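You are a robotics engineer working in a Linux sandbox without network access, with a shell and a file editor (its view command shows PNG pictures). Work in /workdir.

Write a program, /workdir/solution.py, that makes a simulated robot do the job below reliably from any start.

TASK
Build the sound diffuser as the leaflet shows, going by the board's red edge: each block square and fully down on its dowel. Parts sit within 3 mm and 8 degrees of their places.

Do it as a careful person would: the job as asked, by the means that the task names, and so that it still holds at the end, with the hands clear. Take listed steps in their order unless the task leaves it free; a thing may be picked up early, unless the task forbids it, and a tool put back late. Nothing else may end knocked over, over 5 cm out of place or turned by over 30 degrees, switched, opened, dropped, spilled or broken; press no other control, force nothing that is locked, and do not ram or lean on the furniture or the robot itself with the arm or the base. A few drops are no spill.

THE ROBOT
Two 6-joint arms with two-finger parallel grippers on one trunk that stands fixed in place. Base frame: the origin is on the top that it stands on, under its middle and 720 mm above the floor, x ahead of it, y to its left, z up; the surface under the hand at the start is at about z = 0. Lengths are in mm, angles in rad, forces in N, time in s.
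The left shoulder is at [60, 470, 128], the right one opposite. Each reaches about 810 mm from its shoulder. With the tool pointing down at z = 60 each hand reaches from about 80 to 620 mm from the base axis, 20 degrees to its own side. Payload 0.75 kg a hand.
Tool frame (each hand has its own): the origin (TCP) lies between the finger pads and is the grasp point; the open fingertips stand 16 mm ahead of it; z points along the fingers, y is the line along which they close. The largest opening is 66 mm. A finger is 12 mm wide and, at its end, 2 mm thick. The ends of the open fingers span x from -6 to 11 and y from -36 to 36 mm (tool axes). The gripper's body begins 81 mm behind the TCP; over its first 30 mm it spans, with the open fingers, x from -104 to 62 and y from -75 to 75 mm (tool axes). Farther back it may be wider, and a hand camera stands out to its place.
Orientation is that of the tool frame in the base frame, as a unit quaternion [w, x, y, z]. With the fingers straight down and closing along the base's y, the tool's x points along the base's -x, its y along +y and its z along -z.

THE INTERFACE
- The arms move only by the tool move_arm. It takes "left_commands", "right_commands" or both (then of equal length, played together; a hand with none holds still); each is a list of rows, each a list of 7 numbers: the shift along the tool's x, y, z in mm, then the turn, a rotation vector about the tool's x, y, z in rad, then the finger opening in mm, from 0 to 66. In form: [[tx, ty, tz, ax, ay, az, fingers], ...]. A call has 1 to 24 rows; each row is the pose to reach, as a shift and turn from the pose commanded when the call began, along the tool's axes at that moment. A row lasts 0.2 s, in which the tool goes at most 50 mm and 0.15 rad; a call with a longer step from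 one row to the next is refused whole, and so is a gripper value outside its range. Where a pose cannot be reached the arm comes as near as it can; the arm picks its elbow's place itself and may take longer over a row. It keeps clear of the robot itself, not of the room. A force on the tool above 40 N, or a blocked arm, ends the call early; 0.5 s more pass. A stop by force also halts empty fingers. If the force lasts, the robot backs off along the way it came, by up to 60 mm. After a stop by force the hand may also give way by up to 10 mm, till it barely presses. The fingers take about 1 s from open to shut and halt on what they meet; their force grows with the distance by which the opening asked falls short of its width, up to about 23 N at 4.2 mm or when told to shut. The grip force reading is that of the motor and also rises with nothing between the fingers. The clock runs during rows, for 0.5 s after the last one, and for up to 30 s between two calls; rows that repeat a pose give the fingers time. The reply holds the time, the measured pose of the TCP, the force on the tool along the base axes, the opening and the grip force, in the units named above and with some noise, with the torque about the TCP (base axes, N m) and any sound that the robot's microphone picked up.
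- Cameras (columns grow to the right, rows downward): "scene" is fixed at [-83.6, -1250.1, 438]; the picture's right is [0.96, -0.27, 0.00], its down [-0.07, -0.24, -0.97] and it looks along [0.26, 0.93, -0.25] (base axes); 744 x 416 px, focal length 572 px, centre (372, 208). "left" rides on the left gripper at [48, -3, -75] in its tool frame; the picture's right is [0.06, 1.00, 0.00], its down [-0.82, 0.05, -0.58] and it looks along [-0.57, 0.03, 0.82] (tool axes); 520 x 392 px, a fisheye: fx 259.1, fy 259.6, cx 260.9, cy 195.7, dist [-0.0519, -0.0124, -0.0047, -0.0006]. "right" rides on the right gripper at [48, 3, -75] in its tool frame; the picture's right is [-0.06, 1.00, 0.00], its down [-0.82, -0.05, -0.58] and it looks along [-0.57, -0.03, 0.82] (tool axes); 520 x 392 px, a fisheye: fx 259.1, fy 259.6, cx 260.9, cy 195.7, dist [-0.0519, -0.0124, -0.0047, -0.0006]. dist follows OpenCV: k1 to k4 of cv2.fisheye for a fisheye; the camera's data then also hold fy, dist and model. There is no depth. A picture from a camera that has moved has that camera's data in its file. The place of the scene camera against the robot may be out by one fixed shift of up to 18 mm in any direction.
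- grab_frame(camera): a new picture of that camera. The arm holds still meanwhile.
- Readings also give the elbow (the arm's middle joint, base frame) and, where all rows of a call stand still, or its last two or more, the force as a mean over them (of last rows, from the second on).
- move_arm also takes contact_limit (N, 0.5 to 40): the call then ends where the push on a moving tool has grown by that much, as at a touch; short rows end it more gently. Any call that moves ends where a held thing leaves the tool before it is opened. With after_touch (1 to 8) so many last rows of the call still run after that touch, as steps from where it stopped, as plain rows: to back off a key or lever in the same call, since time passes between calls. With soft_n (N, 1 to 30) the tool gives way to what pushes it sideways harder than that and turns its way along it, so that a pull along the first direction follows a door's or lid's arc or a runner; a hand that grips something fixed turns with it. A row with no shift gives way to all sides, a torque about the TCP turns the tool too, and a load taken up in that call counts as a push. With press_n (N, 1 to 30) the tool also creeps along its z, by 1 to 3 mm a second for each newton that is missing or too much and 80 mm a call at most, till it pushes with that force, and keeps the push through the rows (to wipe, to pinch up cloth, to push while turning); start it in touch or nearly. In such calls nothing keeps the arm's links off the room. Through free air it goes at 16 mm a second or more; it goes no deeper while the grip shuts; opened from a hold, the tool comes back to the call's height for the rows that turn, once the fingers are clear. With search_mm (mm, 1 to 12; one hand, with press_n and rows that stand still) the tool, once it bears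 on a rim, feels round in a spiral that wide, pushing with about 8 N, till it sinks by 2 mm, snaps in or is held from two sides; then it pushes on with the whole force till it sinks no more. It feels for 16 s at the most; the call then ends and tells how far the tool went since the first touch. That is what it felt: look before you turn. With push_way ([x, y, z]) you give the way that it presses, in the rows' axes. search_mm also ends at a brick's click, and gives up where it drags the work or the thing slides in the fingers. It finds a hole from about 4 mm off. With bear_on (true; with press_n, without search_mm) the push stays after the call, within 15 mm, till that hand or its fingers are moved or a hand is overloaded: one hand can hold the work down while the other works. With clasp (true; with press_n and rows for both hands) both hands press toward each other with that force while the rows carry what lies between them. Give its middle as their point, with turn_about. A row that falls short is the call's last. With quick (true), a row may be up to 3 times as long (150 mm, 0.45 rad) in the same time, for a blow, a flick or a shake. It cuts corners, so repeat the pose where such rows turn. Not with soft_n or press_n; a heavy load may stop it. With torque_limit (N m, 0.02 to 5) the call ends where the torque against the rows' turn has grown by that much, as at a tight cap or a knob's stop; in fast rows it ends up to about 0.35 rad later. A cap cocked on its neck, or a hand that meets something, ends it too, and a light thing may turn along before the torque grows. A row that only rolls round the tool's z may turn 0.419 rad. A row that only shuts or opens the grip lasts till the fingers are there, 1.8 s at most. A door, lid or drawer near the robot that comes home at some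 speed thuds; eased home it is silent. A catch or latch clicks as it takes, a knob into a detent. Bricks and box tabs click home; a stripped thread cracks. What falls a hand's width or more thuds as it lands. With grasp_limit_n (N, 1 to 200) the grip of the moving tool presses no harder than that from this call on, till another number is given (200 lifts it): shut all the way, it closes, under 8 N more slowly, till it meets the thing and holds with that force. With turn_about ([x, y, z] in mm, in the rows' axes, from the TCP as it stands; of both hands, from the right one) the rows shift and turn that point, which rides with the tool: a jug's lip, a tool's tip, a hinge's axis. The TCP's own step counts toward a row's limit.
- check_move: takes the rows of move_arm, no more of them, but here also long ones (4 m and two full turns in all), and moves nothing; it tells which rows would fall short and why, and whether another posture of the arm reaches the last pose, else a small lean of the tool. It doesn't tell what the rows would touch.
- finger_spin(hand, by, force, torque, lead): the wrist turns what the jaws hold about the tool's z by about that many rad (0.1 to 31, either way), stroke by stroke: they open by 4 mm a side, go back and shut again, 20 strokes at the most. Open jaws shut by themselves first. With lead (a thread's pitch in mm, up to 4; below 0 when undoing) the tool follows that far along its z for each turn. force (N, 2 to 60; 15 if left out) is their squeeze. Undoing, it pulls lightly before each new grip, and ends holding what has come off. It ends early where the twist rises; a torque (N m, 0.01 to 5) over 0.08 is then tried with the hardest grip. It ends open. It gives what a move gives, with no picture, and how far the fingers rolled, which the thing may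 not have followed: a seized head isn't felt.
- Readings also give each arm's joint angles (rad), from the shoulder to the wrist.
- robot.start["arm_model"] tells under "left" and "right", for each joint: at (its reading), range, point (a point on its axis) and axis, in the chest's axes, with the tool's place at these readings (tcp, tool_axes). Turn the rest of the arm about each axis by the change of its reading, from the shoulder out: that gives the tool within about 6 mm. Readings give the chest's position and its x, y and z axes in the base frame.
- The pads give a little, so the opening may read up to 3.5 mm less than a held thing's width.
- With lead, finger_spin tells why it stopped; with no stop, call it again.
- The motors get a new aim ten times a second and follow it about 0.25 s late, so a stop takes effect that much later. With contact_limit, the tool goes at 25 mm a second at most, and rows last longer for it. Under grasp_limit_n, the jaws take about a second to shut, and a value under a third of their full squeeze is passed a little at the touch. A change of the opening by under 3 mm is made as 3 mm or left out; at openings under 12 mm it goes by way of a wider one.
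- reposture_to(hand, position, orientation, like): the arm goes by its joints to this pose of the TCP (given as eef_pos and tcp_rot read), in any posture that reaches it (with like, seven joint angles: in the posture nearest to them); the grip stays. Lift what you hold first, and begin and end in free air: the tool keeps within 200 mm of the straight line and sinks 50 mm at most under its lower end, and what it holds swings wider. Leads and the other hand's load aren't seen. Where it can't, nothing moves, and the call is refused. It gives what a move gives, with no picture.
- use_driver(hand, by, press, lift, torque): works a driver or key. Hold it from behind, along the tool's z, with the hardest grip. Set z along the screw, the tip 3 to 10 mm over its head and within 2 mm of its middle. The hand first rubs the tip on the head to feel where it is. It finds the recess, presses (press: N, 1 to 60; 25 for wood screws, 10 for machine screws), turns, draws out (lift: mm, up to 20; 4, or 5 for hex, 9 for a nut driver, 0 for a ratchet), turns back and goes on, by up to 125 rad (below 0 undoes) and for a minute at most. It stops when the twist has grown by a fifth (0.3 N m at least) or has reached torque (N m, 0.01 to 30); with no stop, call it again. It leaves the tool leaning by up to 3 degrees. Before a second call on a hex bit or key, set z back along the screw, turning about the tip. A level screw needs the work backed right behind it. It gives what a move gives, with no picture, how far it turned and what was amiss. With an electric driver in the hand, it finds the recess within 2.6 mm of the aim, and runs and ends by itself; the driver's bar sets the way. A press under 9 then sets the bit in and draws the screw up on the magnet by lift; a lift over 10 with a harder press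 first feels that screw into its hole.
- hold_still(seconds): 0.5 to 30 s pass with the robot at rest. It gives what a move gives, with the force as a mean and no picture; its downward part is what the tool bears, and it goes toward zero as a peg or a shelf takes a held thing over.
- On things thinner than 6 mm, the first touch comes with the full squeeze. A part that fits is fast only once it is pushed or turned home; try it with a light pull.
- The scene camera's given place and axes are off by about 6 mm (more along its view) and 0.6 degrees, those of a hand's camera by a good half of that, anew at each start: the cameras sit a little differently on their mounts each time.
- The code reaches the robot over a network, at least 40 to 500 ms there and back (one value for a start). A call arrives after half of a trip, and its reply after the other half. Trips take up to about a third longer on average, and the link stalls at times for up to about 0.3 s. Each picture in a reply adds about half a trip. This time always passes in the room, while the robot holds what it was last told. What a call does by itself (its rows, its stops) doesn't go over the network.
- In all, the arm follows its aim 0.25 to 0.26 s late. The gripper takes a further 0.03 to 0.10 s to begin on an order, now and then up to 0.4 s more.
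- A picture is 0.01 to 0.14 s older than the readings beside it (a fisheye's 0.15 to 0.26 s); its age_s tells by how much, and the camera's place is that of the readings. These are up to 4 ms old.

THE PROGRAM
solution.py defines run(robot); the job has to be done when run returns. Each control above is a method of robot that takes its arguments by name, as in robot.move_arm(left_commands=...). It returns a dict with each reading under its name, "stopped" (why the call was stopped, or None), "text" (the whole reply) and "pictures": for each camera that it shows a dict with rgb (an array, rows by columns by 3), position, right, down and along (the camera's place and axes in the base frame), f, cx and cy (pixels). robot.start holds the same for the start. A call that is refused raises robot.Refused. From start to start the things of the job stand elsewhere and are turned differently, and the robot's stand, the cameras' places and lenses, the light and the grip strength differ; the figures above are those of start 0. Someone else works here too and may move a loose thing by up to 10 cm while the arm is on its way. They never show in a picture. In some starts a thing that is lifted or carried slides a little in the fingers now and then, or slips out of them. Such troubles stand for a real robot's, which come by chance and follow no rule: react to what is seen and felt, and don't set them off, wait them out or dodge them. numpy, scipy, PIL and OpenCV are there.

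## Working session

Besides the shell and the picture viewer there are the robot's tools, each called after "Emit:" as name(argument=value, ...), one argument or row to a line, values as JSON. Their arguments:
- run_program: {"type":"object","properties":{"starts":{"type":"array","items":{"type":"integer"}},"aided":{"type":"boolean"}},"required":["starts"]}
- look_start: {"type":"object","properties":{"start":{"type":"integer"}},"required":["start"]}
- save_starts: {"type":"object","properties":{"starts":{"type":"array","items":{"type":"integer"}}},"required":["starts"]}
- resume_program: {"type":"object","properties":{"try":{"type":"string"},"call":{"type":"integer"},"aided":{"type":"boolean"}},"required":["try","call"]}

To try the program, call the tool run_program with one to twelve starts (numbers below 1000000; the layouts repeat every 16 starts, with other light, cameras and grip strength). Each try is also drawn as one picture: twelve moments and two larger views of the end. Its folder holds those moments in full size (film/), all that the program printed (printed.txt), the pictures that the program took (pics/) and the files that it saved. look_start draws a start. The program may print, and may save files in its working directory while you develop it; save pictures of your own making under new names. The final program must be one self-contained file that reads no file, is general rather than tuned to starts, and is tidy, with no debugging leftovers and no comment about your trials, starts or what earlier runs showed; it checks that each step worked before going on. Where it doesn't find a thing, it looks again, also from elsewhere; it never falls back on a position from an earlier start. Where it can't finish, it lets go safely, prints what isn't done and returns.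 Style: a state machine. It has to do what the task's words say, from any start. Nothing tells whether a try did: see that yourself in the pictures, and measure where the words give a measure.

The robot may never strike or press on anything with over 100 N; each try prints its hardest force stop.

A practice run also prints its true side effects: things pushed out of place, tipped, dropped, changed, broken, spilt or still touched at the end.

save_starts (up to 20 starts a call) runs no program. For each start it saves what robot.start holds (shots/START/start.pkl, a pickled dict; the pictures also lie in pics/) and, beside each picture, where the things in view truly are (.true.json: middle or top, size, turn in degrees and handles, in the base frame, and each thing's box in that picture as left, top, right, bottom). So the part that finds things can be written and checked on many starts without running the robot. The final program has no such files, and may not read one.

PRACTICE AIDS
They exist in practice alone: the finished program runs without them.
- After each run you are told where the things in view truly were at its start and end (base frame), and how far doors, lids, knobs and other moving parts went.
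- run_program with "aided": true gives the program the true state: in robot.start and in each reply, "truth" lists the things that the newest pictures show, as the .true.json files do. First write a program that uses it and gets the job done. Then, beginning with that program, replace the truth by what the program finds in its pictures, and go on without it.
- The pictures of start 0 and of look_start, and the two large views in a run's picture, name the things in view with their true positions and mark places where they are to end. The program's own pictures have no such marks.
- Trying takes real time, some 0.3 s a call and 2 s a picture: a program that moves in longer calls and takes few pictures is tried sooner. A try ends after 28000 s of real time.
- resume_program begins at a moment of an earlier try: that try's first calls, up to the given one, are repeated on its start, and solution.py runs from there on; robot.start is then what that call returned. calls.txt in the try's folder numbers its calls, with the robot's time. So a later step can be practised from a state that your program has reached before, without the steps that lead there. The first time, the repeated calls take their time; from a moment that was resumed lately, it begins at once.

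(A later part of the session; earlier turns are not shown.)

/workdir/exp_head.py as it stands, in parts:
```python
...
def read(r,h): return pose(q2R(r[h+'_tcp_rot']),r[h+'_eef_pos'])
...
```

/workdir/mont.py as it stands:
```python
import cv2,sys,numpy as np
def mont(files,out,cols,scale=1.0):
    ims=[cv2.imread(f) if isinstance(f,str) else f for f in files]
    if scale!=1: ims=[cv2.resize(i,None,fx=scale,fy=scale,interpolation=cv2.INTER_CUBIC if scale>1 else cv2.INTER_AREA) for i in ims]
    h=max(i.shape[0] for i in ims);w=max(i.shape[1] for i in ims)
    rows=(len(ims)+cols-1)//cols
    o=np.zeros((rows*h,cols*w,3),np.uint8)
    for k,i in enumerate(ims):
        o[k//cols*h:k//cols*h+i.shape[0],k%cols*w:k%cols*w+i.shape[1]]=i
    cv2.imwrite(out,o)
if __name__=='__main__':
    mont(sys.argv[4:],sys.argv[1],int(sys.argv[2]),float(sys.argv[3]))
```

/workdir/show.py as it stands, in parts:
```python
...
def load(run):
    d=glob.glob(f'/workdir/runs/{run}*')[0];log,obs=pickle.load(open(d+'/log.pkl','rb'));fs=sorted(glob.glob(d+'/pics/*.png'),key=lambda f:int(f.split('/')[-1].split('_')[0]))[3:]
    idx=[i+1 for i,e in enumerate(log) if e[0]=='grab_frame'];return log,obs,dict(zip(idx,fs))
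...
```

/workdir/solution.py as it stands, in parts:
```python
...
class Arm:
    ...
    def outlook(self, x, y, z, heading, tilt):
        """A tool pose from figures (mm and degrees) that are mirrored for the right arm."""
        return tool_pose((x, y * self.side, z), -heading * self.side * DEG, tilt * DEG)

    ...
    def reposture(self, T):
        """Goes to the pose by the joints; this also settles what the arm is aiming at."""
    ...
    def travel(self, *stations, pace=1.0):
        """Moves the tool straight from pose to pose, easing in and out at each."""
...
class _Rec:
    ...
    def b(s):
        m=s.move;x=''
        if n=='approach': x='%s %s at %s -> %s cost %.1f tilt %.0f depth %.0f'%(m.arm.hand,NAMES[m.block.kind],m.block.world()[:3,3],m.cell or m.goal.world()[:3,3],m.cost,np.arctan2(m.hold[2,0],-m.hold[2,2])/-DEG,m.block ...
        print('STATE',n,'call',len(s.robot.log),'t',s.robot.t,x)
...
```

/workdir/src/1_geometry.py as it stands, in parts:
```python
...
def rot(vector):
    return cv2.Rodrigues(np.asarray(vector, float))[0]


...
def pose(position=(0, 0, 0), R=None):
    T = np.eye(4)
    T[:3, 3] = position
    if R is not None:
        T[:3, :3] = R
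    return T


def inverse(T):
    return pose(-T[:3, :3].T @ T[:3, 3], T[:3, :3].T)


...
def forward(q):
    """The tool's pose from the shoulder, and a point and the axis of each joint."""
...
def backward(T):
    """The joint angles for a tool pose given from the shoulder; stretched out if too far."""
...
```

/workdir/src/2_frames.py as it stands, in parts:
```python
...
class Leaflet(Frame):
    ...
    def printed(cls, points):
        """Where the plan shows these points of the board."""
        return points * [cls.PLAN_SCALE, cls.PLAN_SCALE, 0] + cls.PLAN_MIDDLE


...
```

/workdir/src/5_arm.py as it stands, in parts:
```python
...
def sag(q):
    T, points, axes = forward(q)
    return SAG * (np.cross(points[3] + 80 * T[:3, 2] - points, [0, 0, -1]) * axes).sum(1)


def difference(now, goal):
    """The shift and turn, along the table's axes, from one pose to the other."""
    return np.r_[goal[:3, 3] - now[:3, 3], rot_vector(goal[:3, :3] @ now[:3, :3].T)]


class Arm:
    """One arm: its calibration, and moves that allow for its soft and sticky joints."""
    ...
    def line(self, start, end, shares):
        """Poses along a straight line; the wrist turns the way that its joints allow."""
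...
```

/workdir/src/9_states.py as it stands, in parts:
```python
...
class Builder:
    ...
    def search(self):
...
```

Emit:
run_program(
  starts=[17,18,19,22],
)

```text
start 17: the program ran to its end; ended at 2277 s after 1293 calls; force stops 0; side effects: none; picture: runs/010_start17/film.png
truly, at the start (base frame, mm): diffuser block middle [278.0, 321.0, 15.0], turned -55.0 degrees; diffuser block middle [265.0, -170.0, 15.0], turned -25.0 degrees; diffuser block middle [238.0, -323.0, 15.0], turned 64.0 degrees; diffuser block middle [184.0, 191.0, 15.0], turned 87.0 degrees; diffuser block middle [391.0, -176.0, 28.0], turned 99.0 degrees; diffuser block middle [325.0, 235.0, 28.0], turned 18.0 degrees; diffuser block middle [155.0, 74.0, 28.0], turned 119.0 degrees; diffuser block middle [158.0, -200.0, 28.0], turned -99.0 degrees; diffuser block middle [404.0, -367.0, 28.0], turned -36.0 degrees; diffuser block middle [293.0, 175.0, 40.0], turned -90.0 degrees; diffuser block middle [341.0, 408.0, 40.0], turned -97.0 degrees; diffuser block middle [572.0, 284.0, 40.0], turned 99.0 degrees; diffuser block middle [321.0, -250.0, 40.0], turned -77.0 degrees; diffuser block middle [430.0, 180.0, 40.0], turned -3.0 degrees; diffuser block middle [316.0, -320.0, 53.0], turned -169.0 degrees; diffuser block middle [446.0, -255.0, 53.0], turned -93.0 degrees
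truly, at the end (base frame, mm): diffuser block middle [328.0, -40.0, 33.0], turned 0.0 degrees; diffuser block middle [368.0, -80.0, 33.0], turned 0.0 degrees; diffuser block middle [328.0, 80.0, 33.0], turned 90.0 degrees; diffuser block middle [328.0, 0.0, 46.0], turned -180.0 degrees; diffuser block middle [288.0, 80.0, 46.0], turned 0.0 degrees; diffuser block middle [408.0, 80.0, 46.0], turned 96.0 degrees; diffuser block middle [408.0, -80.0, 46.0], turned 180.0 degrees; diffuser block middle [288.0, -80.0, 46.0], turned 0.0 degrees; diffuser block middle [368.0, 80.0, 58.0], turned 1.0 degrees; diffuser block middle [288.0, 40.0, 58.0], turned -180.0 degrees; diffuser block middle [408.0, -40.0, 58.0], turned -90.0 degrees; diffuser block middle [328.0, -80.0, 58.0], turned 1.0 degrees; diffuser block middle [368.0, 0.0, 58.0], turned -90.0 degrees; diffuser block middle [316.0, -320.0, 53.0], turned -169.0 degrees; diffuser block middle [288.0, 0.0, 71.0], turned -90.0 degrees; diffuser block middle [426.0, 52.0, 88.0], turned 96.0 degrees

start 18: the program ran to its end; ended at 155 s after 77 calls; force stops 0; side effects: none; picture: runs/010_start18/film.png
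truly, at the start (base frame, mm): diffuser block middle [117.0, 173.0, 15.0], turned 137.0 degrees; diffuser block middle [71.0, -227.0, 15.0], turned -12.0 degrees; diffuser block middle [348.0, -442.0, 15.0], turned -125.0 degrees; diffuser block middle [265.0, 247.0, 15.0], turned 16.0 degrees; diffuser block middle [320.0, -221.0, 28.0], turned -71.0 degrees; diffuser block middle [354.0, 190.0, 28.0], turned -74.0 degrees; diffuser block middle [118.0, -10.0, 28.0], turned -59.0 degrees; diffuser block middle [163.0, -192.0, 28.0], turned -117.0 degrees; diffuser block middle [427.0, -412.0, 28.0], turned 47.0 degrees; diffuser block middle [349.0, 115.0, 40.0], turned 86.0 degrees; diffuser block middle [371.0, 264.0, 40.0], turned -87.0 degrees; diffuser block middle [607.0, 330.0, 40.0], turned 63.0 degrees; diffuser block middle [309.0, -294.0, 40.0], turned -66.0 degrees; diffuser block middle [464.0, 118.0, 40.0], turned 169.0 degrees; diffuser block middle [504.0, -365.0, 53.0], turned 116.0 degrees; diffuser block middle [496.0, -202.0, 53.0], turned -101.0 degrees
truly, at the end (base frame, mm): diffuser block middle [117.0, 173.0, 15.0], turned 137.0 degrees; diffuser block middle [71.0, -227.0, 15.0], turned -12.0 degrees; diffuser block middle [348.0, -442.0, 15.0], turned -125.0 degrees; diffuser block middle [265.0, 247.0, 15.0], turned 16.0 degrees; diffuser block middle [320.0, -221.0, 28.0], turned -71.0 degrees; diffuser block middle [354.0, 190.0, 28.0], turned -74.0 degrees; diffuser block middle [118.0, -10.0, 28.0], turned -59.0 degrees; diffuser block middle [163.0, -192.0, 28.0], turned -117.0 degrees; diffuser block middle [427.0, -412.0, 28.0], turned 47.0 degrees; diffuser block middle [349.0, 115.0, 40.0], turned 86.0 degrees; diffuser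 block middle [371.0, 264.0, 40.0], turned -87.0 degrees; diffuser block middle [607.0, 330.0, 40.0], turned 63.0 degrees; diffuser block middle [309.0, -294.0, 40.0], turned -66.0 degrees; diffuser block middle [464.0, 118.0, 40.0], turned 169.0 degrees; diffuser block middle [504.0, -365.0, 53.0], turned 116.0 degrees; diffuser block middle [496.0, -202.0, 53.0], turned -101.0 degrees

start 19: the program ran to its end; ended at 2224 s after 1681 calls; force stops 0; side effects: none; picture: runs/010_start19/film.png
truly, at the start (base frame, mm): diffuser block middle [103.0, 185.0, 15.0], turned 120.0 degrees; diffuser block middle [141.0, -238.0, 15.0], turned -135.0 degrees; diffuser block middle [219.0, -308.0, 15.0], turned -79.0 degrees; diffuser block middle [154.0, 254.0, 15.0], turned -39.0 degrees; diffuser block middle [339.0, -173.0, 28.0], turned -104.0 degrees; diffuser block middle [259.0, 179.0, 28.0], turned -177.0 degrees; diffuser block middle [138.0, 112.0, 28.0], turned 63.0 degrees; diffuser block middle [133.0, -77.0, 28.0], turned 136.0 degrees; diffuser block middle [354.0, -390.0, 28.0], turned -146.0 degrees; diffuser block middle [319.0, 168.0, 40.0], turned -167.0 degrees; diffuser block middle [325.0, 301.0, 40.0], turned -67.0 degrees; diffuser block middle [512.0, 339.0, 40.0], turned -114.0 degrees; diffuser block middle [324.0, -264.0, 40.0], turned -108.0 degrees; diffuser block middle [419.0, 194.0, 40.0], turned -112.0 degrees; diffuser block middle [400.0, -307.0, 53.0], turned -126.0 degrees; diffuser block middle [550.0, -214.0, 53.0], turned -58.0 degrees
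truly, at the end (base frame, mm): diffuser block middle [328.0, 80.0, 33.0], turned 90.0 degrees; diffuser block middle [368.0, -80.0, 33.0], turned -90.0 degrees; diffuser block middle [328.0, -40.0, 33.0], turned 0.0 degrees; diffuser block middle [328.0, 0.0, 46.0], turned 0.0 degrees; diffuser block middle [408.0, 80.0, 46.0], turned 90.0 degrees; diffuser block middle [288.0, 80.0, 46.0], turned -180.0 degrees; diffuser block middle [288.0, -80.0, 46.0], turned 90.0 degrees; diffuser block middle [408.0, -80.0, 46.0], turned 179.0 degrees; diffuser block middle [368.0, 0.0, 58.0], turned 89.0 degrees; diffuser block middle [368.0, 80.0, 58.0], turned 0.0 degrees; diffuser block middle [408.0, -40.0, 58.0], turned 90.0 degrees; diffuser block middle [327.0, -80.0, 58.0], turned 88.0 degrees; diffuser block middle [288.0, 40.0, 58.0], turned 90.0 degrees; diffuser block middle [322.0, -94.0, 117.0], turned -117.0 degrees; diffuser block middle [550.0, -214.0, 53.0], turned -58.0 degrees; diffuser block middle [408.0, 40.0, 71.0], turned -179.0 degrees

start 22: the program ran to its end; ended at 2067 s after 1473 calls; force stops 0; side effects: none; picture: runs/010_start22/film.png
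truly, at the start (base frame, mm): diffuser block middle [180.0, 299.0, 15.0], turned -9.0 degrees; diffuser block middle [277.0, -100.0, 15.0], turned -178.0 degrees; diffuser block middle [265.0, -160.0, 15.0], turned -94.0 degrees; diffuser block middle [246.0, 279.0, 15.0], turned -114.0 degrees; diffuser block middle [203.0, 53.0, 28.0], turned -80.0 degrees; diffuser block middle [329.0, 354.0, 28.0], turned -93.0 degrees; diffuser block middle [113.0, 200.0, 28.0], turned -71.0 degrees; diffuser block middle [196.0, -95.0, 28.0], turned -61.0 degrees; diffuser block middle [312.0, -277.0, 28.0], turned 89.0 degrees; diffuser block middle [351.0, 263.0, 40.0], turned -99.0 degrees; diffuser block middle [391.0, 436.0, 40.0], turned -85.0 degrees; diffuser block middle [518.0, 419.0, 40.0], turned 103.0 degrees; diffuser block middle [367.0, -181.0, 40.0], turned -162.0 degrees; diffuser block middle [443.0, 260.0, 40.0], turned 26.0 degrees; diffuser block middle [422.0, -299.0, 53.0], turned 23.0 degrees; diffuser block middle [398.0, -116.0, 53.0], turned -108.0 degrees
truly, at the end (base frame, mm): diffuser block middle [327.0, 180.0, 33.0], turned 1.0 degrees; diffuser block middle [368.0, 20.0, 33.0], turned -179.0 degrees; diffuser block middle [327.0, 60.0, 33.0], turned 91.0 degrees; diffuser block middle [407.0, 100.0, 33.0], turned -90.0 degrees; diffuser block middle [407.0, 180.0, 46.0], turned 0.0 degrees; diffuser block middle [327.0, 100.0, 46.0], turned -178.0 degrees; diffuser block middle [287.0, 180.0, 46.0], turned 0.0 degrees; diffuser block middle [408.0, 20.0, 46.0], turned 0.0 degrees; diffuser block middle [287.0, 20.0, 46.0], turned 0.0 degrees; diffuser block middle [367.0, 181.0, 58.0], turned -90.0 degrees; diffuser block middle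 [367.0, 100.0, 58.0], turned -89.0 degrees; diffuser block middle [287.0, 140.0, 58.0], turned 0.0 degrees; diffuser block middle [328.0, 20.0, 58.0], turned -179.0 degrees; diffuser block middle [408.0, 61.0, 58.0], turned -180.0 degrees; diffuser block middle [422.0, -299.0, 53.0], turned 23.0 degrees; diffuser block middle [288.0, 100.0, 71.0], turned 0.0 degrees
```

```bash
cd /workdir && cat > summ.py <<'E'
import sys,glob,re
AB=dict(survey='V',read_leaflet='F',search='S',choose='',grasp='',lift='',carry='',align='a',lower='',back_off='B',release='r',verify='',lost='L',recover='X',finish='.',inspect='I',press='P',relocate_board='D',reseat='R',withdraw='W')
for d in sorted(glob.glob(f'/workdir/runs/{sys.argv[1]}*')):
    o=d.split('/')[-1]+' ';n=0
    for l in open(d+'/printed.txt'):
        w=l.split()
        if not w: continue
        if w[0]=='STATE':
            if w[1]=='approach':
                m=re.search(r'-> (\(.*\)|\[.*\]) cost (\S+) tilt (\S+) depth (\S+)',l);c=re.sub(r'\D','',m[1]) if m[1][0]=='(' else '*'
                o+=' %s:%s%s%s/%d%s '%(w[3],w[6][0],dict(yellow='Y',blue='B',orange='O',brown='N')[w[7]],c,float(m[3]),'d' if float(m[4])>10 else '')
            else: o+=AB.get(w[1],'<'+w[1]+'>')
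        elif w[0] in('obs','nudge') or l.startswith('Not done'): n+=l.startswith('Not done')
        else: o+=' ['+l.strip()[:150]+']'
    print(o,'notdone',n,'\n')
E
python summ.py 010
```

```text
010_start17 VF 62:rY13/0 ar 84:lY10/0 S 116:lY10/-12 ar 137:rY24/-12 aar 176:lY32/10 ar 199:rB04/-12d aaBar 255:lB30/0d ar 287:rB34/0d aar 325:rB12/10d aBaar 380:lB00/-12 aar 414:lO20/0d aaar 451:lO01/0d aaar 494:rO14/-12d aaBaar 589:lO22/-12d aBaBaaar 676:lO*/0d ar 708:rO33/10d aBaaaar 797:rN02/10d aBaaaar 863:lN31/10d aLSSSSSSSS [Giving up: a block is not found.]. [END t 2276.5 calls 1293 placed 15 cpu 96] notdone 3 

010_start18 VF [Giving up: the leaflet cannot be read.]. [END t 154.8 calls 77 placed 0 cpu 13] notdone 18 

010_start19 VF 62:lY10/-12 S 94:lY10/-12 ar 117:rY24/0 aBaBaBaBar 193:rY13/0 aar 229:lY32/-12 aBar 292:rB04/-12d aar 325:lB00/-12d aaBar 382:lB30/0d ar 420:rB12/10d aar 458:rB34/10d aaBar 521:lO20/0d aaBaar 586:rO14/-12d S 618:rO14/0d aaaBar 691:lO01/10d aaar 763:lO22/-12d aBaBaaBaaBaBaBar 954:lO*/-12d ar 988:rO33/10d aaBaaar 1055:rN02/10d aaBaaaBar 1149:lN31/10d aBaBaaBaBaaBaar 1309:rN23/-12 aLSSSSSSS [Giving up: a block is not found.]. [END t 2224.4 calls 1681 placed 16 cpu 108] notdone 2 

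010_start22 VF 63:lY10/-12 ar 92:lY32/0 aBaBaBar 167:rY24/10 aBar 217:rY13/-12 aar 261:lB30/0d ar 297:lB00/-12d aaBar 365:lB12/0d aaBar 422:rB04/0d aar 461:lB34/10d aBaaBaBaBar 561:lO20/0d aaar 624:lO22/0d aaBaaBar 697:lO01/0d aaar 740:lO33/-12d aBaBaaaBaBaar 887:rO14/10d aaBaBaBaBaBaar 1052:lN23/0 aBaBaaBaBaaaBar 1224:rN02/28d aBaBaBaBaBaBaaBaBaaaBaBaB [Giving up: a block does not go onto its dowel.]. [END t 2066.6 calls 1473 placed 15 cpu 54] notdone 3 
```

```bash
cd /workdir && cat > seg.sh <<'E'
#!/bin/bash
# seg.sh run from to [nonudge]
awk -v a=$2 -v b=$3 -v nn=$4 '{n=($1=="STATE")?$4:$2} n+0>=a && n+0<=b && !(nn && $1=="nudge")' /workdir/runs/$1*/printed.txt | sed -E 's/ +/ /g; s/\[ /[/g; s/ \]/]/g; s/([0-9])\.([] ])/\1\2/g; s/^ nudge//; s/STATE //' | cut -c1-170
E
chmod +x seg.sh; ./seg.sh 010_start22 103 128; echo; ./seg.sh 010_start22 1236 1262
```

```text
 obs 103 all 0.83 board 0.79 block 0.83/71 inhand [-1.7 0.1 -2.1 -0.2 0.1 0.4] err [-0.5 -2.5 30.9 -0.1 -0.1 -0] bd [346.9 103.8 0]
 104 z 37.8 was [-0.5 -2.5 10.9] now [0.7 0.4 0.1 0 -0.9 -0.1] da [0 0.1 37.5 9.9 -42.7 -3.3] lag [-0.5 6.9 13.8 -1 -5.4 1] F [0.3 0.5 1.9]
 105 z 37.8 was [0.7 0.4 0.1] now [-1.3 0.4 -1.8 0 -0.4 -0.1] da [0 0 0 -7.5 5.4 0] lag [-0.3 5.7 9.7 -2.3 0 -0.4] F [-1.1 0 1.7]
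 106 z 37.8 was [-1.3 0.4 -1.8] now [-0.6 -0.3 0.5 0 -0.5 -0.1] da [0 -0 -19.9 6.6 3.5 0] lag [0.5 5.5 -1.9 2.9 -3.3 0.3] F [-5.9 6.1 -0.7]
 107 z 37.8 was [-0.6 -0.3 0.5] now [-0.5 -0.5 0.4 0 -0.4 -0.1] da [0 6.1 -9.1 3.2 9.3 -2.2] lag [-0.1 9.5 -7.7 7.7 3.4 -3] F [-5.8 5.5 -0.7]
 108 z 37.8 was [-0.5 -0.5 0.4] now [1.2 1 0.5 0.5 -0.9 -0.2] da [0 0 0 3.3 0.4 -2.4] lag [0.4 9.2 -6.9 -0.9 2.7 -3.6] F [-3.6 3.5 0.8]
 109 z 37.8 was [1.2 1 0.5] now [-0.2 0.3 0 0.6 -0.3 0] da [0 0 0 -11 0.3 0] lag [0.6 3.5 1.7 -5.4 -8.3 -1.6] F [-6 6.4 0.2]
 obs 110 all 0.83 board 0.79 block 0.83/71 inhand [-1.7 0.1 -2 -0.2 0 0.4] err [-0.4 -0.2 19.5 0.5 -0.4 -0] bd [346.8 103.8 0]
lower call 110 t 211.0 
 111 z 33.8 was [-0.4 -0.2 3.5] now [2.8 -2 3.2 -0.1 -1.1 -0] da [0 6.8 0 6 -7.9 0] lag [-0.2 9.8 -0.1 -0.5 3.5 -1.4] F [-1.5 2.8 0.9]
 112 z 33.5 was [2.8 -2 3.5] now [-1.8 1 0.2 0.8 0.3 0.1] da [0 6.7 0.1 -7.1 17.1 0] lag [-0.7 9.9 0.1 0 -1.4 -2.4] F [-3.4 4.3 0.2]
 113 z 30.2 was [-1.8 1 3.5] now [0.3 -0.8 0.8 0.6 -0.2 -0] da [0 6.7 0 6.9 -16.4 0] lag [0.7 11.4 0.1 1.8 -2.7 -1.1] F [-2.7 1.5 2.4]
 114 z 27.5 was [0.3 -0.8 3.5] now [1.1 0.7 1.6 0.9 -0.1 0.1] da [0 6.7 0 1.5 5.3 0] lag [-1.3 13.6 1.3 0.6 0 -0.2] F [-1.2 2.6 1.5]
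back_off call 114 t 216.9 
 115 z 42.8 was [1.1 0.7 -13.8] now [-2.9 2 -5.7 1.8 1.5 0.2] da [0 -0.1 -47.4 -10.6 66.5 0] lag [-1.6 10.2 -12.6 1 5.3 -1.9] F [-5.8 5.4 -1.1]
 116 z 42.8 was [-2.9 2 -5.7] now [-0.3 0 1 1.7 1 0.2] da [0 -0.1 -19.5 7.3 10.2 0] lag [-0.8 10.1 -8.7 3.8 -0.8 -1.1] F [-5.5 7.2 -0.4]
align call 116 t 220.3 
 obs 117 all 0.82 board 0.77 block 0.84/72 inhand [-1.7 0.1 -2 -0.2 0 0.4] err [-0.1 -1 25.7 1.6 1.1 -0] bd [346.4 104.2 0.2]
 118 z 37.8 was [-0.1 -1 5.7] now [1.9 0.7 -0.6 1.7 0.3 -0.1] da [0 0 33.4 3.9 -27.8 0] lag [-1.1 9.8 2.2 -1.9 2.3 0.4] F [0.4 0.1 1]
 119 z 37.8 was [1.9 0.7 -0.6] now [-1 0.3 -0.7 1.7 1 0] da [0 0 0 -12.8 7.8 0] lag [-0.1 9.2 2.8 -5.4 1.9 0.9] F [-0.6 0.9 0.8]
 120 z 37.8 was [-1 0.3 -0.7] now [0.3 -0.9 -1.2 1.3 0.8 0] da [0 -0 -0 6.3 -8.8 0] lag [-0.9 8 3.3 2 1 0.1] F [1.8 -2.3 1.9]
 121 z 37.8 was [0.3 -0.9 -1.2] now [0.2 0.5 -4.9 1 0.2 -0.1] da [0 -40.8 42.8 2 -43 0] lag [-1.1 -23 16 0.1 -10.3 -1.7] F [7.7 -8.6 -1.5]
 122 z 37.8 was [0.2 0.5 -4.9] now [-0.5 -0.3 0.1 -0 -0.4 0] da [0 -16.4 11.9 -6.2 -10.8 0] lag [-0.9 -18.7 8.5 -1.3 -2.2 -0.4] F [6.7 -7.2 -1.8]
 123 z 37.8 was [-0.5 -0.3 0.1] now [0.2 -0 0.3 -0 -0.7 -0.1] da [0 -0 -0 6.7 -0.5 0] lag [-0.4 -16.2 4.9 0.7 2.5 -0.5] F [7.6 -8.1 -0.4]
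 obs 124 all 0.80 board 0.73 block 0.85/71 inhand [-1.7 0.1 -2.1 -0.2 -0.1 0.4] err [-0.3 -0.4 19.8 -0.1 -0.7 -0.1] bd [346.4 104.1 0.2]
lower call 124 t 228.8 
 125 z 34.1 was [-0.3 -0.4 3.5] now [-0.2 0.4 1.7 -0 -0.8 -0.1] da [0 0 12 2.4 -16.2 -2.4] lag [-0.7 -17.1 10.5 3 -6.5 -2.7] F [6.2 -6.7 -0.1]
 126 z 32.3 was [-0.2 0.4 3.5] now [0.5 0.6 1.2 -0.2 -1.3 -0.2] da [0 0 12 -0.6 -18.5 0] lag [-0.4 -14.3 9.4 -1.3 -6.2 -2.5] F [6.3 -6.7 -1.6]
 127 z 30.0 was [0.5 0.6 3.5] now [0.5 -0.4 1.2 -0.7 -1.4 -0] da [0 0 11.9 -7.2 -16.7 -2.4] lag [-0.8 -13.7 12.2 -4.5 -7.2 -3.8] F [6.8 -5.7 -1.2]
 128 z 27.7 was [0.5 -0.4 3.5] now [0.8 0.3 1.7 -0.9 -1.6 -0] da [0 0 11.8 -0.3 -13.4 0] lag [-2 -10.3 11.5 -5.4 -5.8 -4.3] F [6.4 -4.9 1.4]
back_off call 128 t 234.4 

align call 1236 t 1767.2 
 obs 1237 all 0.82 board 0.80 block 0.86/102 inhand [-1.9 0.2 -0.1 0.1 0.6 0] err [-1.7 2.3 91.2 -0.1 0.1 0] bd [346.6 104 0.3]
 1238 z 102.3 was [-1.7 0.8 6.7] now [-0.3 1.6 4.7 0 -0.3 0.2] da [0 -0 20.3 -9.4 -16.1 -3.9] lag [2.9 -6.4 7.5 -5.1 0.3 -3.3] F [3.5 6.7 2.1]
 1239 z 102.3 was [-0.3 1.6 4.7] now [1 -0.6 -0.6 -0.5 -0.6 0.3] da [0 -0 13.3 -3.1 -6 0] lag [2.7 -4.8 3.4 -1 3 0.8] F [4.4 9.1 2.4]
 1240 z 102.3 was [1 -0.6 -0.6] now [-0.5 -0.6 -8.3 -0.5 -0.2 0] da [0 -14.4 27.1 8.8 -22 0] lag [2.4 -14.2 -3.9 2.2 7.6 1.4] F [6.4 13.4 2]
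 1241 z 102.3 was [-0.5 -0.6 -8.3] now [-0.2 -2.4 -5 -0.6 -0.3 0.2] da [0 -13.1 -0 -4.4 -1.3 0] lag [3.7 -22 -2.1 -0.9 -1.9 4.1] F [3.2 5.8 -1.4]
 1242 z 102.3 was [-0.2 -2.4 -5] now [-0.6 2.3 5.9 1.1 -0.6 0.1] da [0 -6.7 -0 7.4 -7.8 0] lag [2.8 -14.3 -0.9 -1 3.8 2.8] F [5.9 13.4 2.2]
 1243 z 102.3 was [-0.6 2.3 5.9] now [0.4 -1 0.3 0.3 -0.8 -0.2] da [0 0 16.1 -9 -6.4 0] lag [2.2 -11.2 -4.6 0.3 4.4 -0.1] F [1.4 4.3 -0.9]
 1244 z 102.3 was [0.4 -1 0.3] now [-1.2 0.9 1.4 0.8 -0.5 0] da [0 -0 2.4 7.6 -4.7 -3.7] lag [2.5 -10.3 -3 -2.3 4.2 1.1] F [3.9 7.8 1.6]
 1245 z 102.3 was [-1.2 0.9 1.4] now [0.7 1.3 1.7 0.8 -0.8 -0] da [0 0 3.3 -9 -1.6 0] lag [2.9 -12 4.1 -6.4 3.6 0.9] F [5.4 10.1 2.5]
 obs 1246 all 0.84 board 0.81 block 0.91/92 inhand [-1.8 0.2 -0.1 0.1 0.7 0] err [0.1 2.2 85.9 0.7 -0.7 -0] bd [346.6 104 0.3]
 1247 z 102.3 was [0.1 0.7 1.4] now [0.5 -0.1 -2.3 0.5 -0.8 -0.2] da [0 0 3.8 -0.8 -0.5 0] lag [2 -11.5 -4.2 -4.3 9.7 -0.3] F [4.9 12.7 2.1]
 1248 z 102.3 was [0.5 -0.1 -2.3] now [-0.8 -1.4 -3.7 0.2 -0.6 -0] da [0 -3.6 -0 5.7 5.4 0] lag [1.9 -13.8 -9.7 -0.9 13.1 1.4] F [3.2 8.4 0.2]
 1249 z 102.3 was [-0.8 -1.4 -3.7] now [0.2 0.1 -0.1 0.6 -0.8 0] da [0 -5.1 -0 -0.3 -10 0] lag [2 -18.3 -1.1 -0.6 2.3 2.2] F [4.3 9.1 0.2]
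lower call 1249 t 1783.6 
 1250 z 98.7 was [0.2 0.1 3.5] now [0.1 0.6 3.2 0.9 -0.8 0] da [0 -0 11.1 0.9 -8.9 0] lag [3 -15.5 3 -3.9 0.5 4.7] F [5 12.4 2.1]
 1251 z 98.5 was [0.1 0.6 3.5] now [0.1 0.6 1.3 0.8 -0.8 -0.1] da [0 -0 10.6 -0.2 -7 0] lag [2 -14.8 5.1 -1.9 1.1 3.3] F [5.1 12.2 1.8]
 1252 z 96.2 was [0.1 0.6 3.5] now [0.2 0.8 1.9 1 -0.8 -0.3] da [0 -0 10.7 0.3 -7 -2.8] lag [2 -9 -1 -2.5 9.6 0] F [5.5 11.2 4.2]
back_off call 1252 t 1787.3 
 1253 z 107.3 was [0.2 0.8 -9.2] now [-1 -2.5 -0.7 0.5 -0.9 0.1] da [0 0 -44.2 -6.2 35.5 0] lag [1.3 -6.8 -17.9 -3.4 7.6 -1.5] F [-1.3 -3.3 -5.3]
align call 1253 t 1789.0 
 obs 1254 all 0.86 board 0.82 block 0.92/101 inhand [-1.8 0.3 -0.1 0.1 0.7 0] err [-1.2 -1.2 89 0.5 -0.9 0.2] bd [347 104.1 0.3]
 1255 z 102.3 was [-1.2 -2.7 4.5] now [0.8 0.5 3.3 1.2 -1.2 -0] da [0 -0 31.5 5.3 -31 0] lag [2.2 -7.1 6.7 0.7 -3 0.6] F [4.5 9 2.1]
 1256 z 102.3 was [0.8 0.5 3.3] now [0 0.3 -2.8 1 -1 -0.3] da [0 0 10 2.3 -5.6 0] lag [1.3 -7 -2.7 2 6.9 -1.6] F [4.7 10.6 2]
 1257 z 102.3 was [0 0.3 -2.8] now [-2.1 -2.1 -4.9 0.5 -0.6 -0.1] da [0 -4.6 -0 0.1 6.5 -4.1] lag [1.9 -10.8 -8.1 -2.4 6.2 -3.3] F [1.3 2 -1.3]
 1258 z 102.3 was [-2.1 -2.1 -4.9] now [2.2 -0.3 -3 1 -1.6 0] da [0 -6.5 -0 -6.4 -14.1 -3.2] lag [1.8 -14.7 -9.6 1.1 5.9 0.4] F [3.2 8.5 0.3]
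 1259 z 102.3 was [2.2 -0.3 -3] now [-0.4 -1.9 -2.5 0.6 -1.1 0.3] da [0 -4.6 0 11.4 7.6 0] lag [1.9 -21.9 -0.9 6.9 -3.8 0.8] F [1.3 1.2 -3.7]
 1260 z 102.3 was [-0.4 -1.9 -2.5] now [-2.1 0.9 0.2 1.3 -0.8 0.2] da [0 -2.7 -0 2 -11.3 0] lag [1.6 -21 -2.5 -0.7 -7.1 -0.4] F [-0.5 0.1 -4.2]
 1261 z 102.3 was [-2.1 0.9 0.2] now [1.4 -0.1 0.9 1.2 -1.6 0.1] da [0 -0 -0 -12.2 -0.3 0] lag [1.2 -19.4 -2.4 1.2 -5.2 0.1] F [1 2.1 -2.6]
 1262 z 102.3 was [1.4 -0.1 0.9] now [0.6 1.7 3.2 1.7 -1.4 0.1] da [0 0 3.2 8.9 -0.7 0] lag [1.5 -17.6 2.5 3.6 -2.9 -0.1] F [5.6 12 2.2]
```

```bash
cd /workdir && cat > sysid.py <<'E'
from lab import *
def fuse(a,r):
    h=a.hand;sg=np.array([-a.side,1,1,-a.side,1,-a.side]);qj=np.delete(r[h+'_joint angles'],2)*sg
    T=inverse(a.shoulder)@pose(r[h+'_eef_pos'],Rotation.from_quat(np.roll(r[h+'_tcp_rot'],-1)).as_matrix())
    F,p,ax=forward(qj);J=np.c_[np.cross(ax,F[:3,3]-p),ax].T;w=1/np.array([.06]*3+[6e-4]*3)
    d=np.linalg.lstsq(np.r_[J*w[:,None],np.eye(6)/5.5e-4],np.r_[difference(F,T)*w,np.zeros(6)],rcond=None)[0]
    return qj+d,d
def moves(log):
    A={h:Arm(None,h) for h in('left','right')};cmd={};q={};out=[]
    for i,(n,k,r) in enumerate(log):
        if n=='reposture_to':
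            h=k['hand'];cmd[h]=inverse(A[h].shoulder)@pose(k['position'],Rotation.from_quat(np.roll(k['orientation'],-1)).as_matrix());q[h]=fuse(A[h],r)[0]
        if n=='move_arm':
          for h in A:
            if h+'_commands' not in k: continue
            rows=k[h+'_commands'];a0=backward(cmd[h]);cmd[h]=cmd[h]@pose(rows[-1][:3],rot(rows[-1][3:6]));qn,d=fuse(A[h],r)
            out.append(dict(i=i+1,h=h,a0=a0,a=backward(cmd[h]),q0=q[h],q=qn,d=d,rows=len(rows),t=r['t'],p=np.array(r[h+'_eef_pos']),F=r[h+'_contact_force']));q[h]=qn
    return out
if __name__=='__main__':
    im=np.zeros((900,1500,3),np.uint8);cols=iter([(0,0,255),(0,160,255),(0,255,0),(255,255,0),(255,80,80),(255,0,255)])
    for j in range(6):
        ox,oy=250+500*(j%3),225+450*(j//3)
        for g in range(-30,31,10):
            cv2.line(im,(ox+g*7,oy-210),(ox+g*7,oy+210),(60,60,60) if g else (130,130,130))
            if abs(g)<30: cv2.line(im,(ox-230,oy+g*10),(ox+230,oy+g*10),(60,60,60) if g else (130,130,130))
    for s in(17,19,22):
        M=moves(pickle.load(open(f'runs/010_start{s}/log.pkl','rb'))[0]);print(np.std([m['d'] for m in M],0)*1e3)
        for h in('left','right'):
            c=next(cols)
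            for m in M:
                if m['h']!=h or m['rows']>5: continue
                x=(m['a']+sag(m['q'])-m['q0'])*1e3;y=(m['a']+sag(m['q'])-m['q'])*1e3
                for j in range(6):
                    if abs(x[j])<34 and abs(y[j])<22: cv2.circle(im,(int(250+500*(j%3)+7*x[j]),int(225+450*(j//3)-10*y[j])),1,c,-1)
    cv2.imwrite('v/a.png',im)
E
OMP_NUM_THREADS=1 python sysid.py
```

```text
[0.59 0.57 0.51 0.55 0.5  0.52]
[0.55 0.56 0.52 0.53 0.51 0.55]
[0.52 0.57 0.51 0.52 0.51 0.52]
```

View /workdir/v/a.png

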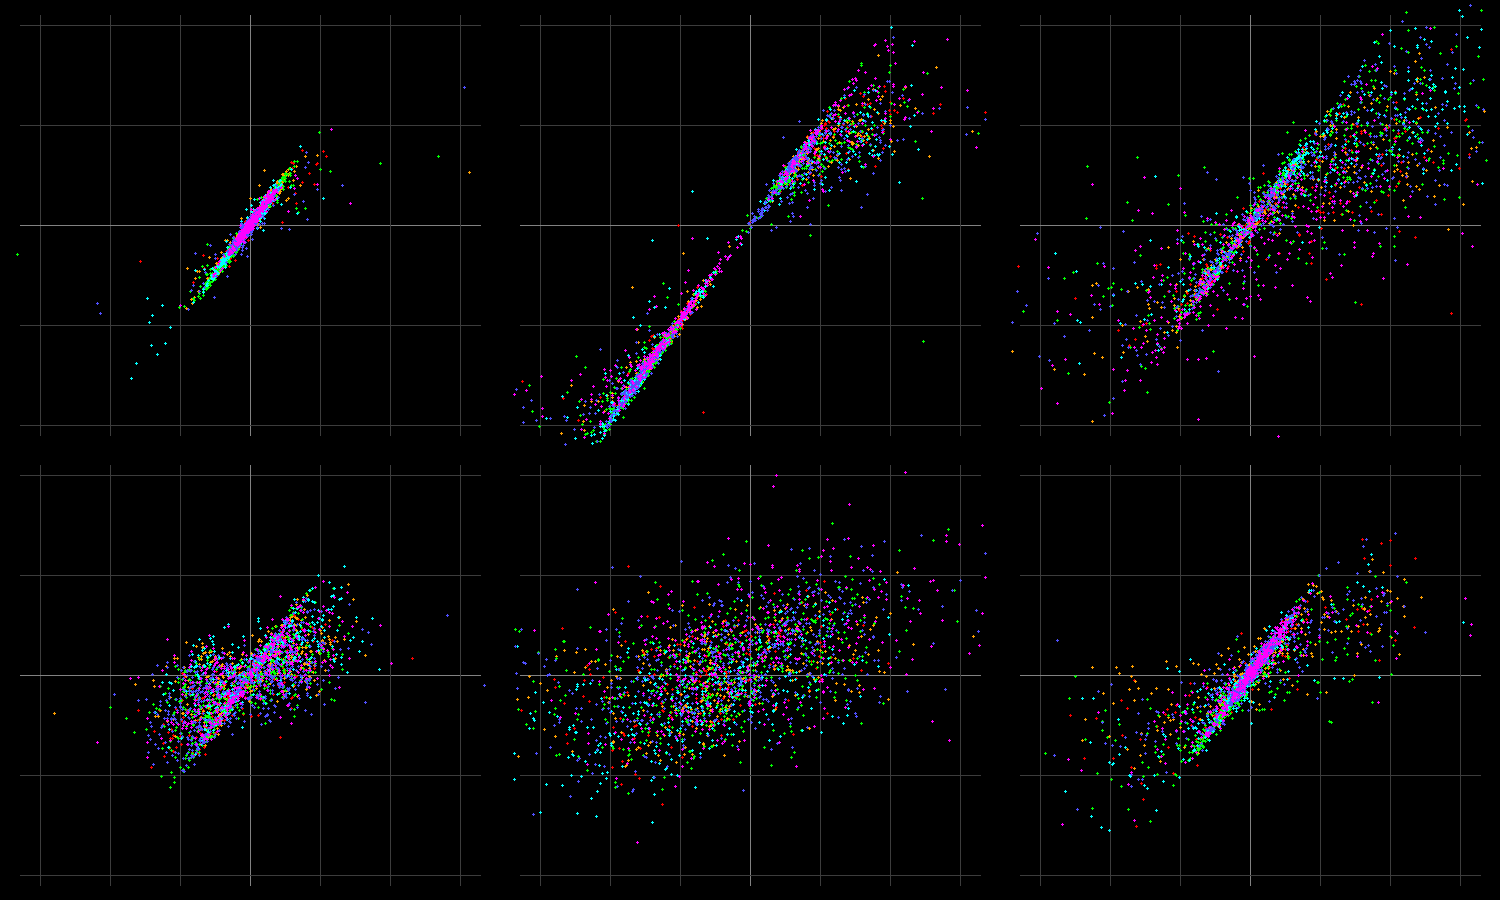

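```bash
cd /workdir && cat > t24.py <<'E'
from sysid import *
np.set_printoptions(precision=1)
for s in(17,22):
    M=moves(pickle.load(open(f'runs/010_start{s}/log.pkl','rb'))[0])
    Z=[m for m in M if np.abs(m['a']-m['a0']).max()<1e-6]
    print('still rows: moved',np.std([m['q']-m['q0'] for m in Z],0)*1e3)
    L=np.array([(m['a']+sag(m['q'])-m['q'])*1e3 for m in M if m['rows']<6]);print(np.corrcoef(L.T)[4].round(2).tolist())
for m in M:
    if 1238<=m['i']<=1252 or 104<=m['i']<=114: print(m['i'],m['rows'],m['t'],'q2 %.2f'%m['q'][2],'da',(m['a']-m['a0'])*1e3,'dq',(m['q']-m['q0'])*1e3,'lag',(m['a']+sag(m['q'])-m['q'])*1e3)
E
OMP_NUM_THREADS=1 python t24.py | sed -E 's/ +/ /g'
```

```text
still rows: moved [0.8 1.7 4.9 1.8 4.9 2.1]
[0.08, 0.04, -0.51, -0.03, 1.0, 0.05]
still rows: moved [0.6 2.1 4. 1.9 4.6 1.9]
[0.04, 0.11, -0.59, -0.02, 1.0, 0.11]
104 4 204.7 q2 1.26 da [ 0. 0.1 37.5 9.9 -42.7 -3.3] dq [ 0.6 1.5 35.7 9.1 -43.3 -0.9] lag [-0.6 6.1 15.3 -0.6 -7. 0.4]
105 2 206.0 q2 1.26 da [ 0. 0. 0. -7.5 5.4 0. ] dq [-0.1 0.7 5.1 -6.4 -0.8 0.7] lag [-0.5 5.4 10.2 -1.7 -0.8 -0.3]
106 2 207.2 q2 1.25 da [ 0. -0. -19.9 6.6 3.5 0. ] dq [-0.7 0.3 -8.6 1.5 7.1 -0.3] lag [ 0.2 5.1 -1.1 3.5 -4.4 0. ]
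107 2 208.5 q2 1.25 da [-0. 6.1 -9.1 3.2 9.3 -2.2] dq [ 0.2 1.8 -2.8 -0.6 1.9 0.2] lag [ 0. 9.4 -7.4 7.3 3. -2.4]
108 2 209.7 q2 1.25 da [ 0. 0. 0. 3.3 0.4 -2.4] dq [-0.2 0.2 -0.5 11.1 0.6 -0.6] lag [ 0.3 9.2 -6.9 -0.6 2.8 -4.1]
109 2 211.0 q2 1.24 da [ -0. 0. 0. -11. 0.3 0. ] dq [-0.1 5.3 -7.8 -6.6 10.4 -2.5] lag [ 0.4 4. 0.9 -5. -7.4 -1.6]
111 2 212.8 q2 1.24 da [ 0. 6.8 0. 6. -7.9 0. ] dq [ 0.7 1.6 -0.2 1.1 -16.9 -0.1] lag [-0.3 9.2 1.2 -0.1 1.8 -1.6]
112 3 214.2 q2 1.24 da [ 0. 6.7 0.1 -7.1 17.1 0. ] dq [-0. 6.4 0.2 -6.1 20.7 0. ] lag [-0.3 9.4 0.9 -1. -2.1 -1.6]
113 3 215.7 q2 1.24 da [ 0. 6.7 0. 6.9 -16.4 0. ] dq [ -0.7 5.3 -0.1 3.2 -14.7 -0. ] lag [ 0.4 10.9 1. 2.6 -3.7 -1.5]
114 2 216.9 q2 1.24 da [0. 6.7 0. 1.5 5.3 0. ] dq [ 1.8 4.2 -0.7 3.1 1.9 -0.5] lag [-1.4 13.4 1.7 1.1 -0.4 -1. ]
1238 3 1769.2 q2 0.76 da [ 0. -0. 20.3 -9.4 -16.1 -3.9] dq [ 0.1 -0.7 10.1 -0.5 -11.9 -6. ] lag [ 3. -5.6 5.9 -5.2 1.4 -2.9]
1239 3 1770.7 q2 0.77 da [ 0. -0. 13.3 -3.1 -6. -0. ] dq [ 0.3 -0.1 14.6 -7.5 -6.6 -4.4] lag [ 2.7 -5.4 4.6 -0.8 1.8 1.5]
1240 2 1771.9 q2 0.80 da [ -0. -14.4 27.1 8.8 -22. -0. ] dq [ 0. -4.7 33.9 6.3 -26.3 -0.5] lag [ 2.6 -15.1 -2.1 1.7 6.1 2. ]
1241 4 1773.6 q2 0.80 da [ 0. -13.1 -0. -4.4 -1.3 0. ] dq [-0.5 -5.2 -2.4 -3.3 8.7 -0.6] lag [ 3.2 -23.1 0.3 0.7 -3.9 2.6]
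1242 3 1775.0 q2 0.80 da [ 0. -6.7 -0. 7.4 -7.8 -0. ] dq [ 0.5 -14.7 -0.5 8.3 -14. 1.4] lag [ 2.6 -15.1 0.7 -0.3 2.5 1.2]
1243 3 1776.5 q2 0.82 da [ 0. 0. 16.1 -9. -6.4 0. ] dq [ 0.1 -1.9 17.3 -8.7 -4.4 -0.2] lag [ 2.5 -13.2 -0.5 -0.6 0.4 1.3]
1244 2 1777.8 q2 0.82 da [ 0. -0. 2.4 7.6 -4.7 -3.7] dq [ 0. -0.9 0.9 8.9 -4.9 -3. ] lag [ 2.5 -12.3 0.9 -2. 0.6 0.7]
1245 2 1779.0 q2 0.82 da [ 0. 0. 3.3 -9. -1.6 0. ] dq [ 0. 0.1 -0.8 -6. -3.5 0.3] lag [ 2.5 -12.4 5.1 -4.9 2.6 0.3]
1247 2 1780.9 q2 0.83 da [ 0. 0. 3.8 -0.8 -0.5 0. ] dq [ 0.3 -0.4 12.2 -1. -6.6 0. ] lag [ 2.2 -12. -3.3 -4.8 8.7 0.3]
1248 2 1782.2 q2 0.84 da [ 0. -3.6 -0. 5.7 5.4 -0. ] dq [ 0.3 -2.1 7. 2. 0.4 -1.3] lag [ 1.9 -13.5 -10.3 -1.1 13.7 1.6]
1249 3 1783.6 q2 0.83 da [ 0. -5.1 -0. -0.3 -10. 0. ] dq [-0.3 -0.1 -9.8 -0.1 2. -1.5] lag [ 2.2 -18.5 -0.5 -1.3 1.7 3.1]
1250 2 1784.8 q2 0.84 da [ 0. -0. 11.1 0.9 -8.9 0. ] dq [-0.1 -3.2 7.7 1.3 -7.6 -0.4] lag [ 2.4 -15.4 2.9 -1.7 0.5 3.5]
1251 2 1786.1 q2 0.84 da [ 0. -0. 10.6 -0.2 -7. 0. ] dq [ 0.5 -1.1 9.3 -0.6 -8.5 0.1] lag [ 1.9 -14.3 4.2 -1.4 1.9 3.4]
1252 2 1787.3 q2 0.86 da [ 0. -0. 10.7 0.3 -7. -2.8] dq [ -0. -5.9 17.2 1. -15.8 0.2] lag [ 1.9 -8.4 -2.3 -2.1 10.8 0.4]
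```

```bash
cd /workdir && cat src/[1-5]*.py > solution.py && cat >> solution.py <<'E'
import pickle
def run(robot):
    log=[]
    class R:
        def __getattr__(s,n):
            def f(**k):
                r=getattr(robot,n)(**k);r.pop('pictures',0);log.append((n,k,r,tag));return r
            return f
    rb=R();a=Arm(rb,'left');b=Arm(rb,'right');tag='go'
    b.reposture(b.outlook(260,330,230,30,0));a.reposture(a.outlook(260,330,230,30,0))
    for p in((330,0,170,90,0),):
        tag='go';a.travel(a.outlook(p[0],p[1],p[2]+25,*p[3:]),a.outlook(*p))
        tag='hold'
        for i in range(6): rb.hold_still(seconds=.5)
        tag='zero1'
        for i in range(12): rb.move_arm(left_commands=[[0]*6+[66]])
        tag='zero4'
        for i in range(10): rb.move_arm(left_commands=[[0]*6+[66]]*4)
        tag='tiny'
        for i in range(12): rb.move_arm(left_commands=[[0,0,.05*(-1)**i,0,0,0,66]])
        tag='half'
        for i in range(12): rb.move_arm(left_commands=[[0,0,.5*(-1)**i,0,0,0,66]])
        tag='back'
        for i in range(12): rb.move_arm(left_commands=[[0,0,2,0,0,0,66],[0]*6+[66]])
        tag='backrep'
        for i in range(12): rb.move_arm(left_commands=[[0,0,2,0,0,0,66],[0]*6+[66],[0]*6+[66]])
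        tag='limit'
        for i in range(12): rb.move_arm(left_commands=[[0,0,2,0,0,0,66],[0]*6+[66]],contact_limit=35)
        tag='soft'
        for i in range(12): rb.move_arm(left_commands=[[0,0,2,0,0,0,66],[0]*6+[66]],soft_n=30)
    pickle.dump(log,open('log.pkl','wb'));print(' '*3000)
E
```

```text
(no output)
```

Emit:
run_program(
  starts=[22],
  aided=true,
)

```text
start 22: the program ran to its end; ended at 133 s after 103 calls; force stops 0; side effects: none; picture: runs/011_start22/film.png
truly, at the start (base frame, mm): diffuser block middle [180.0, 299.0, 15.0], turned -9.0 degrees; diffuser block middle [277.0, -100.0, 15.0], turned -178.0 degrees; diffuser block middle [265.0, -160.0, 15.0], turned -94.0 degrees; diffuser block middle [246.0, 279.0, 15.0], turned -114.0 degrees; diffuser block middle [203.0, 53.0, 28.0], turned -80.0 degrees; diffuser block middle [329.0, 354.0, 28.0], turned -93.0 degrees; diffuser block middle [113.0, 200.0, 28.0], turned -71.0 degrees; diffuser block middle [196.0, -95.0, 28.0], turned -61.0 degrees; diffuser block middle [312.0, -277.0, 28.0], turned 89.0 degrees; diffuser block middle [351.0, 263.0, 40.0], turned -99.0 degrees; diffuser block middle [391.0, 436.0, 40.0], turned -85.0 degrees; diffuser block middle [518.0, 419.0, 40.0], turned 103.0 degrees; diffuser block middle [367.0, -181.0, 40.0], turned -162.0 degrees; diffuser block middle [443.0, 260.0, 40.0], turned 26.0 degrees; diffuser block middle [422.0, -299.0, 53.0], turned 23.0 degrees; diffuser block middle [398.0, -116.0, 53.0], turned -108.0 degrees
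truly, at the end (base frame, mm): diffuser block middle [180.0, 299.0, 15.0], turned -9.0 degrees; diffuser block middle [277.0, -100.0, 15.0], turned -178.0 degrees; diffuser block middle [265.0, -160.0, 15.0], turned -94.0 degrees; diffuser block middle [246.0, 279.0, 15.0], turned -114.0 degrees; diffuser block middle [203.0, 53.0, 28.0], turned -80.0 degrees; diffuser block middle [329.0, 354.0, 28.0], turned -93.0 degrees; diffuser block middle [113.0, 200.0, 28.0], turned -71.0 degrees; diffuser block middle [196.0, -95.0, 28.0], turned -61.0 degrees; diffuser block middle [312.0, -277.0, 28.0], turned 89.0 degrees; diffuser block middle [351.0, 263.0, 40.0], turned -99.0 degrees; diffuser block middle [391.0, 436.0, 40.0], turned -85.0 degrees; diffuser block middle [518.0, 419.0, 40.0], turned 103.0 degrees; diffuser block middle [367.0, -181.0, 40.0], turned -162.0 degrees; diffuser block middle [443.0, 260.0, 40.0], turned 26.0 degrees; diffuser block middle [422.0, -299.0, 53.0], turned 23.0 degrees; diffuser block middle [398.0, -116.0, 53.0], turned -108.0 degrees
```

```bash
cd /workdir && cat > t25.py <<'E'
from sysid import *
np.set_printoptions(precision=1)
log=pickle.load(open(sorted(glob.glob('runs/011*/log.pkl'))[-1],'rb'));a=Arm(None,'left')
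for tag,g in itertools.groupby(log,key=lambda e:e[3]):
    if tag=='go': continue
    g=list(g);Q=np.array([fuse(a,e[2])[0] for e in g])*1e3;P=np.array([e[2]['left_eef_pos'] for e in g])
    print(tag,'q sd',Q.std(0),'p sd',P.std(0),'q4',(Q[:,4]-Q[:,4].mean()).round(),'y',P[:,1])
E
OMP_NUM_THREADS=1 python t25.py | sed -E 's/ +/ /g'
```

```text
hold q sd [0.2 0.6 1. 0. 0.3 0.4] p sd [0. 0.1 0. ] q4 [-1. 0. -0. 0. 0. 0.] y [ 0. -0.1 -0.2 -0.2 -0.3 -0.4]
zero1 q sd [0.4 1. 1.6 0.1 0.6 0.4] p sd [0.1 0.3 0.1] q4 [-1. -1. -0. 0. -0. -0. 0. 0. 0. 0. 0. 1.] y [-0.5 -0.5 -0.6 -0.7 -0.9 -0.9 -1. -1. -1.1 -1.2 -1.2 -1.2]
zero4 q sd [0.1 0.6 0.6 0. 0.3 0.1] p sd [0.1 0.2 0.2] q4 [ 1. 0. 0. -0. -0. -0. 0. -0. -0. -0.] y [-1.3 -1.4 -1.4 -1.6 -1.7 -1.7 -1.7 -1.8 -1.8 -1.9]
tiny q sd [0.4 0.2 3.8 0.4 3. 0.2] p sd [0.1 0.1 1.1] q4 [ 4. 4. 4. 4. -1. -2. -2. -2. -2. -2. -2. -3.] y [-1.9 -1.7 -1.7 -1.7 -2.1 -2.1 -2.1 -2. -2. -1.9 -1.9 -2. ]
half q sd [0.2 0.5 4.8 0.3 2.7 0.1] p sd [0.3 0.3 1.2] q4 [ 2. 2. 2. 1. 0. 1. 0. 0. -5. -4. -4. 4.] y [-2. -1.9 -1.9 -2.1 -2.1 -2.1 -2. -2. -1.8 -1.6 -1.6 -1. ]
back q sd [0.2 0.3 2. 0.3 1.9 0.1] p sd [0.2 0.3 0.4] q4 [ 2. 2. -1. -1. -1. 1. -1. -1. 4. -0. -0. -4.] y [-1.2 -1.2 -1.8 -1.8 -2. -1.6 -1.6 -1.7 -0.9 -1.6 -1.5 -1.4]
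backrep q sd [0.2 0.5 5. 0.3 3. 0.6] p sd [0.2 0.4 1.3] q4 [-0. -3. -6. -2. 3. -0. -1. -1. 3. 4. 4. -0.] y [-0.8 -1.3 -1.6 -1.1 -1.6 -1.8 -2. -1.4 -1. -1.7 -1.8 -2.2]
limit q sd [0.2 0.2 3.7 0.5 2.6 0.1] p sd [0.3 0.4 1.1] q4 [-1. 2. -0. -2. -4. 1. -2. 0. 0. -3. 4. 5.] y [-2.3 -2. -2.1 -1.6 -1.6 -1.1 -1.4 -1.2 -1.2 -1.6 -0.8 -1.2]
soft q sd [0.2 0.4 1.2 0.5 1.1 0.6] p sd [0.2 0.2 0.2] q4 [ 2. 1. -1. -1. -1. -1. 0. -1. 0. -1. 1. 1.] y [-1.2 -1.6 -1.8 -1.9 -1.9 -1.9 -1.8 -2. -1.8 -2. -1.8 -1.8]
```

```bash
cd /workdir && python - <<'E'
s=open('solution.py').read();i=s.index("        tag='hold'");j=s.index("    pickle.dump")
s=s[:i]+'''        Z=lambda *zs:[[0,0,z,0,0,0,66] for z in zs]
        for name,kw in (('plain',{}),('soft',dict(soft_n=30)),('quick',dict(quick=True))):
            tag=name+'cyc'
            for i in range(14): rb.move_arm(left_commands=Z(-10,-20,-12,-5,-1.5,0),**kw)
            tag=name+'tiny'
            for i in range(14): rb.move_arm(left_commands=Z(.3*(-1)**i),**kw)
            tag=name+'step'
            for i in range(14): rb.move_arm(left_commands=Z(1,2),**kw)
            tag='go';rb.move_arm(left_commands=Z(-14,-28))
'''+s[j:]
open('solution.py','w').write(s)
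E
```

```text
(no output)
```

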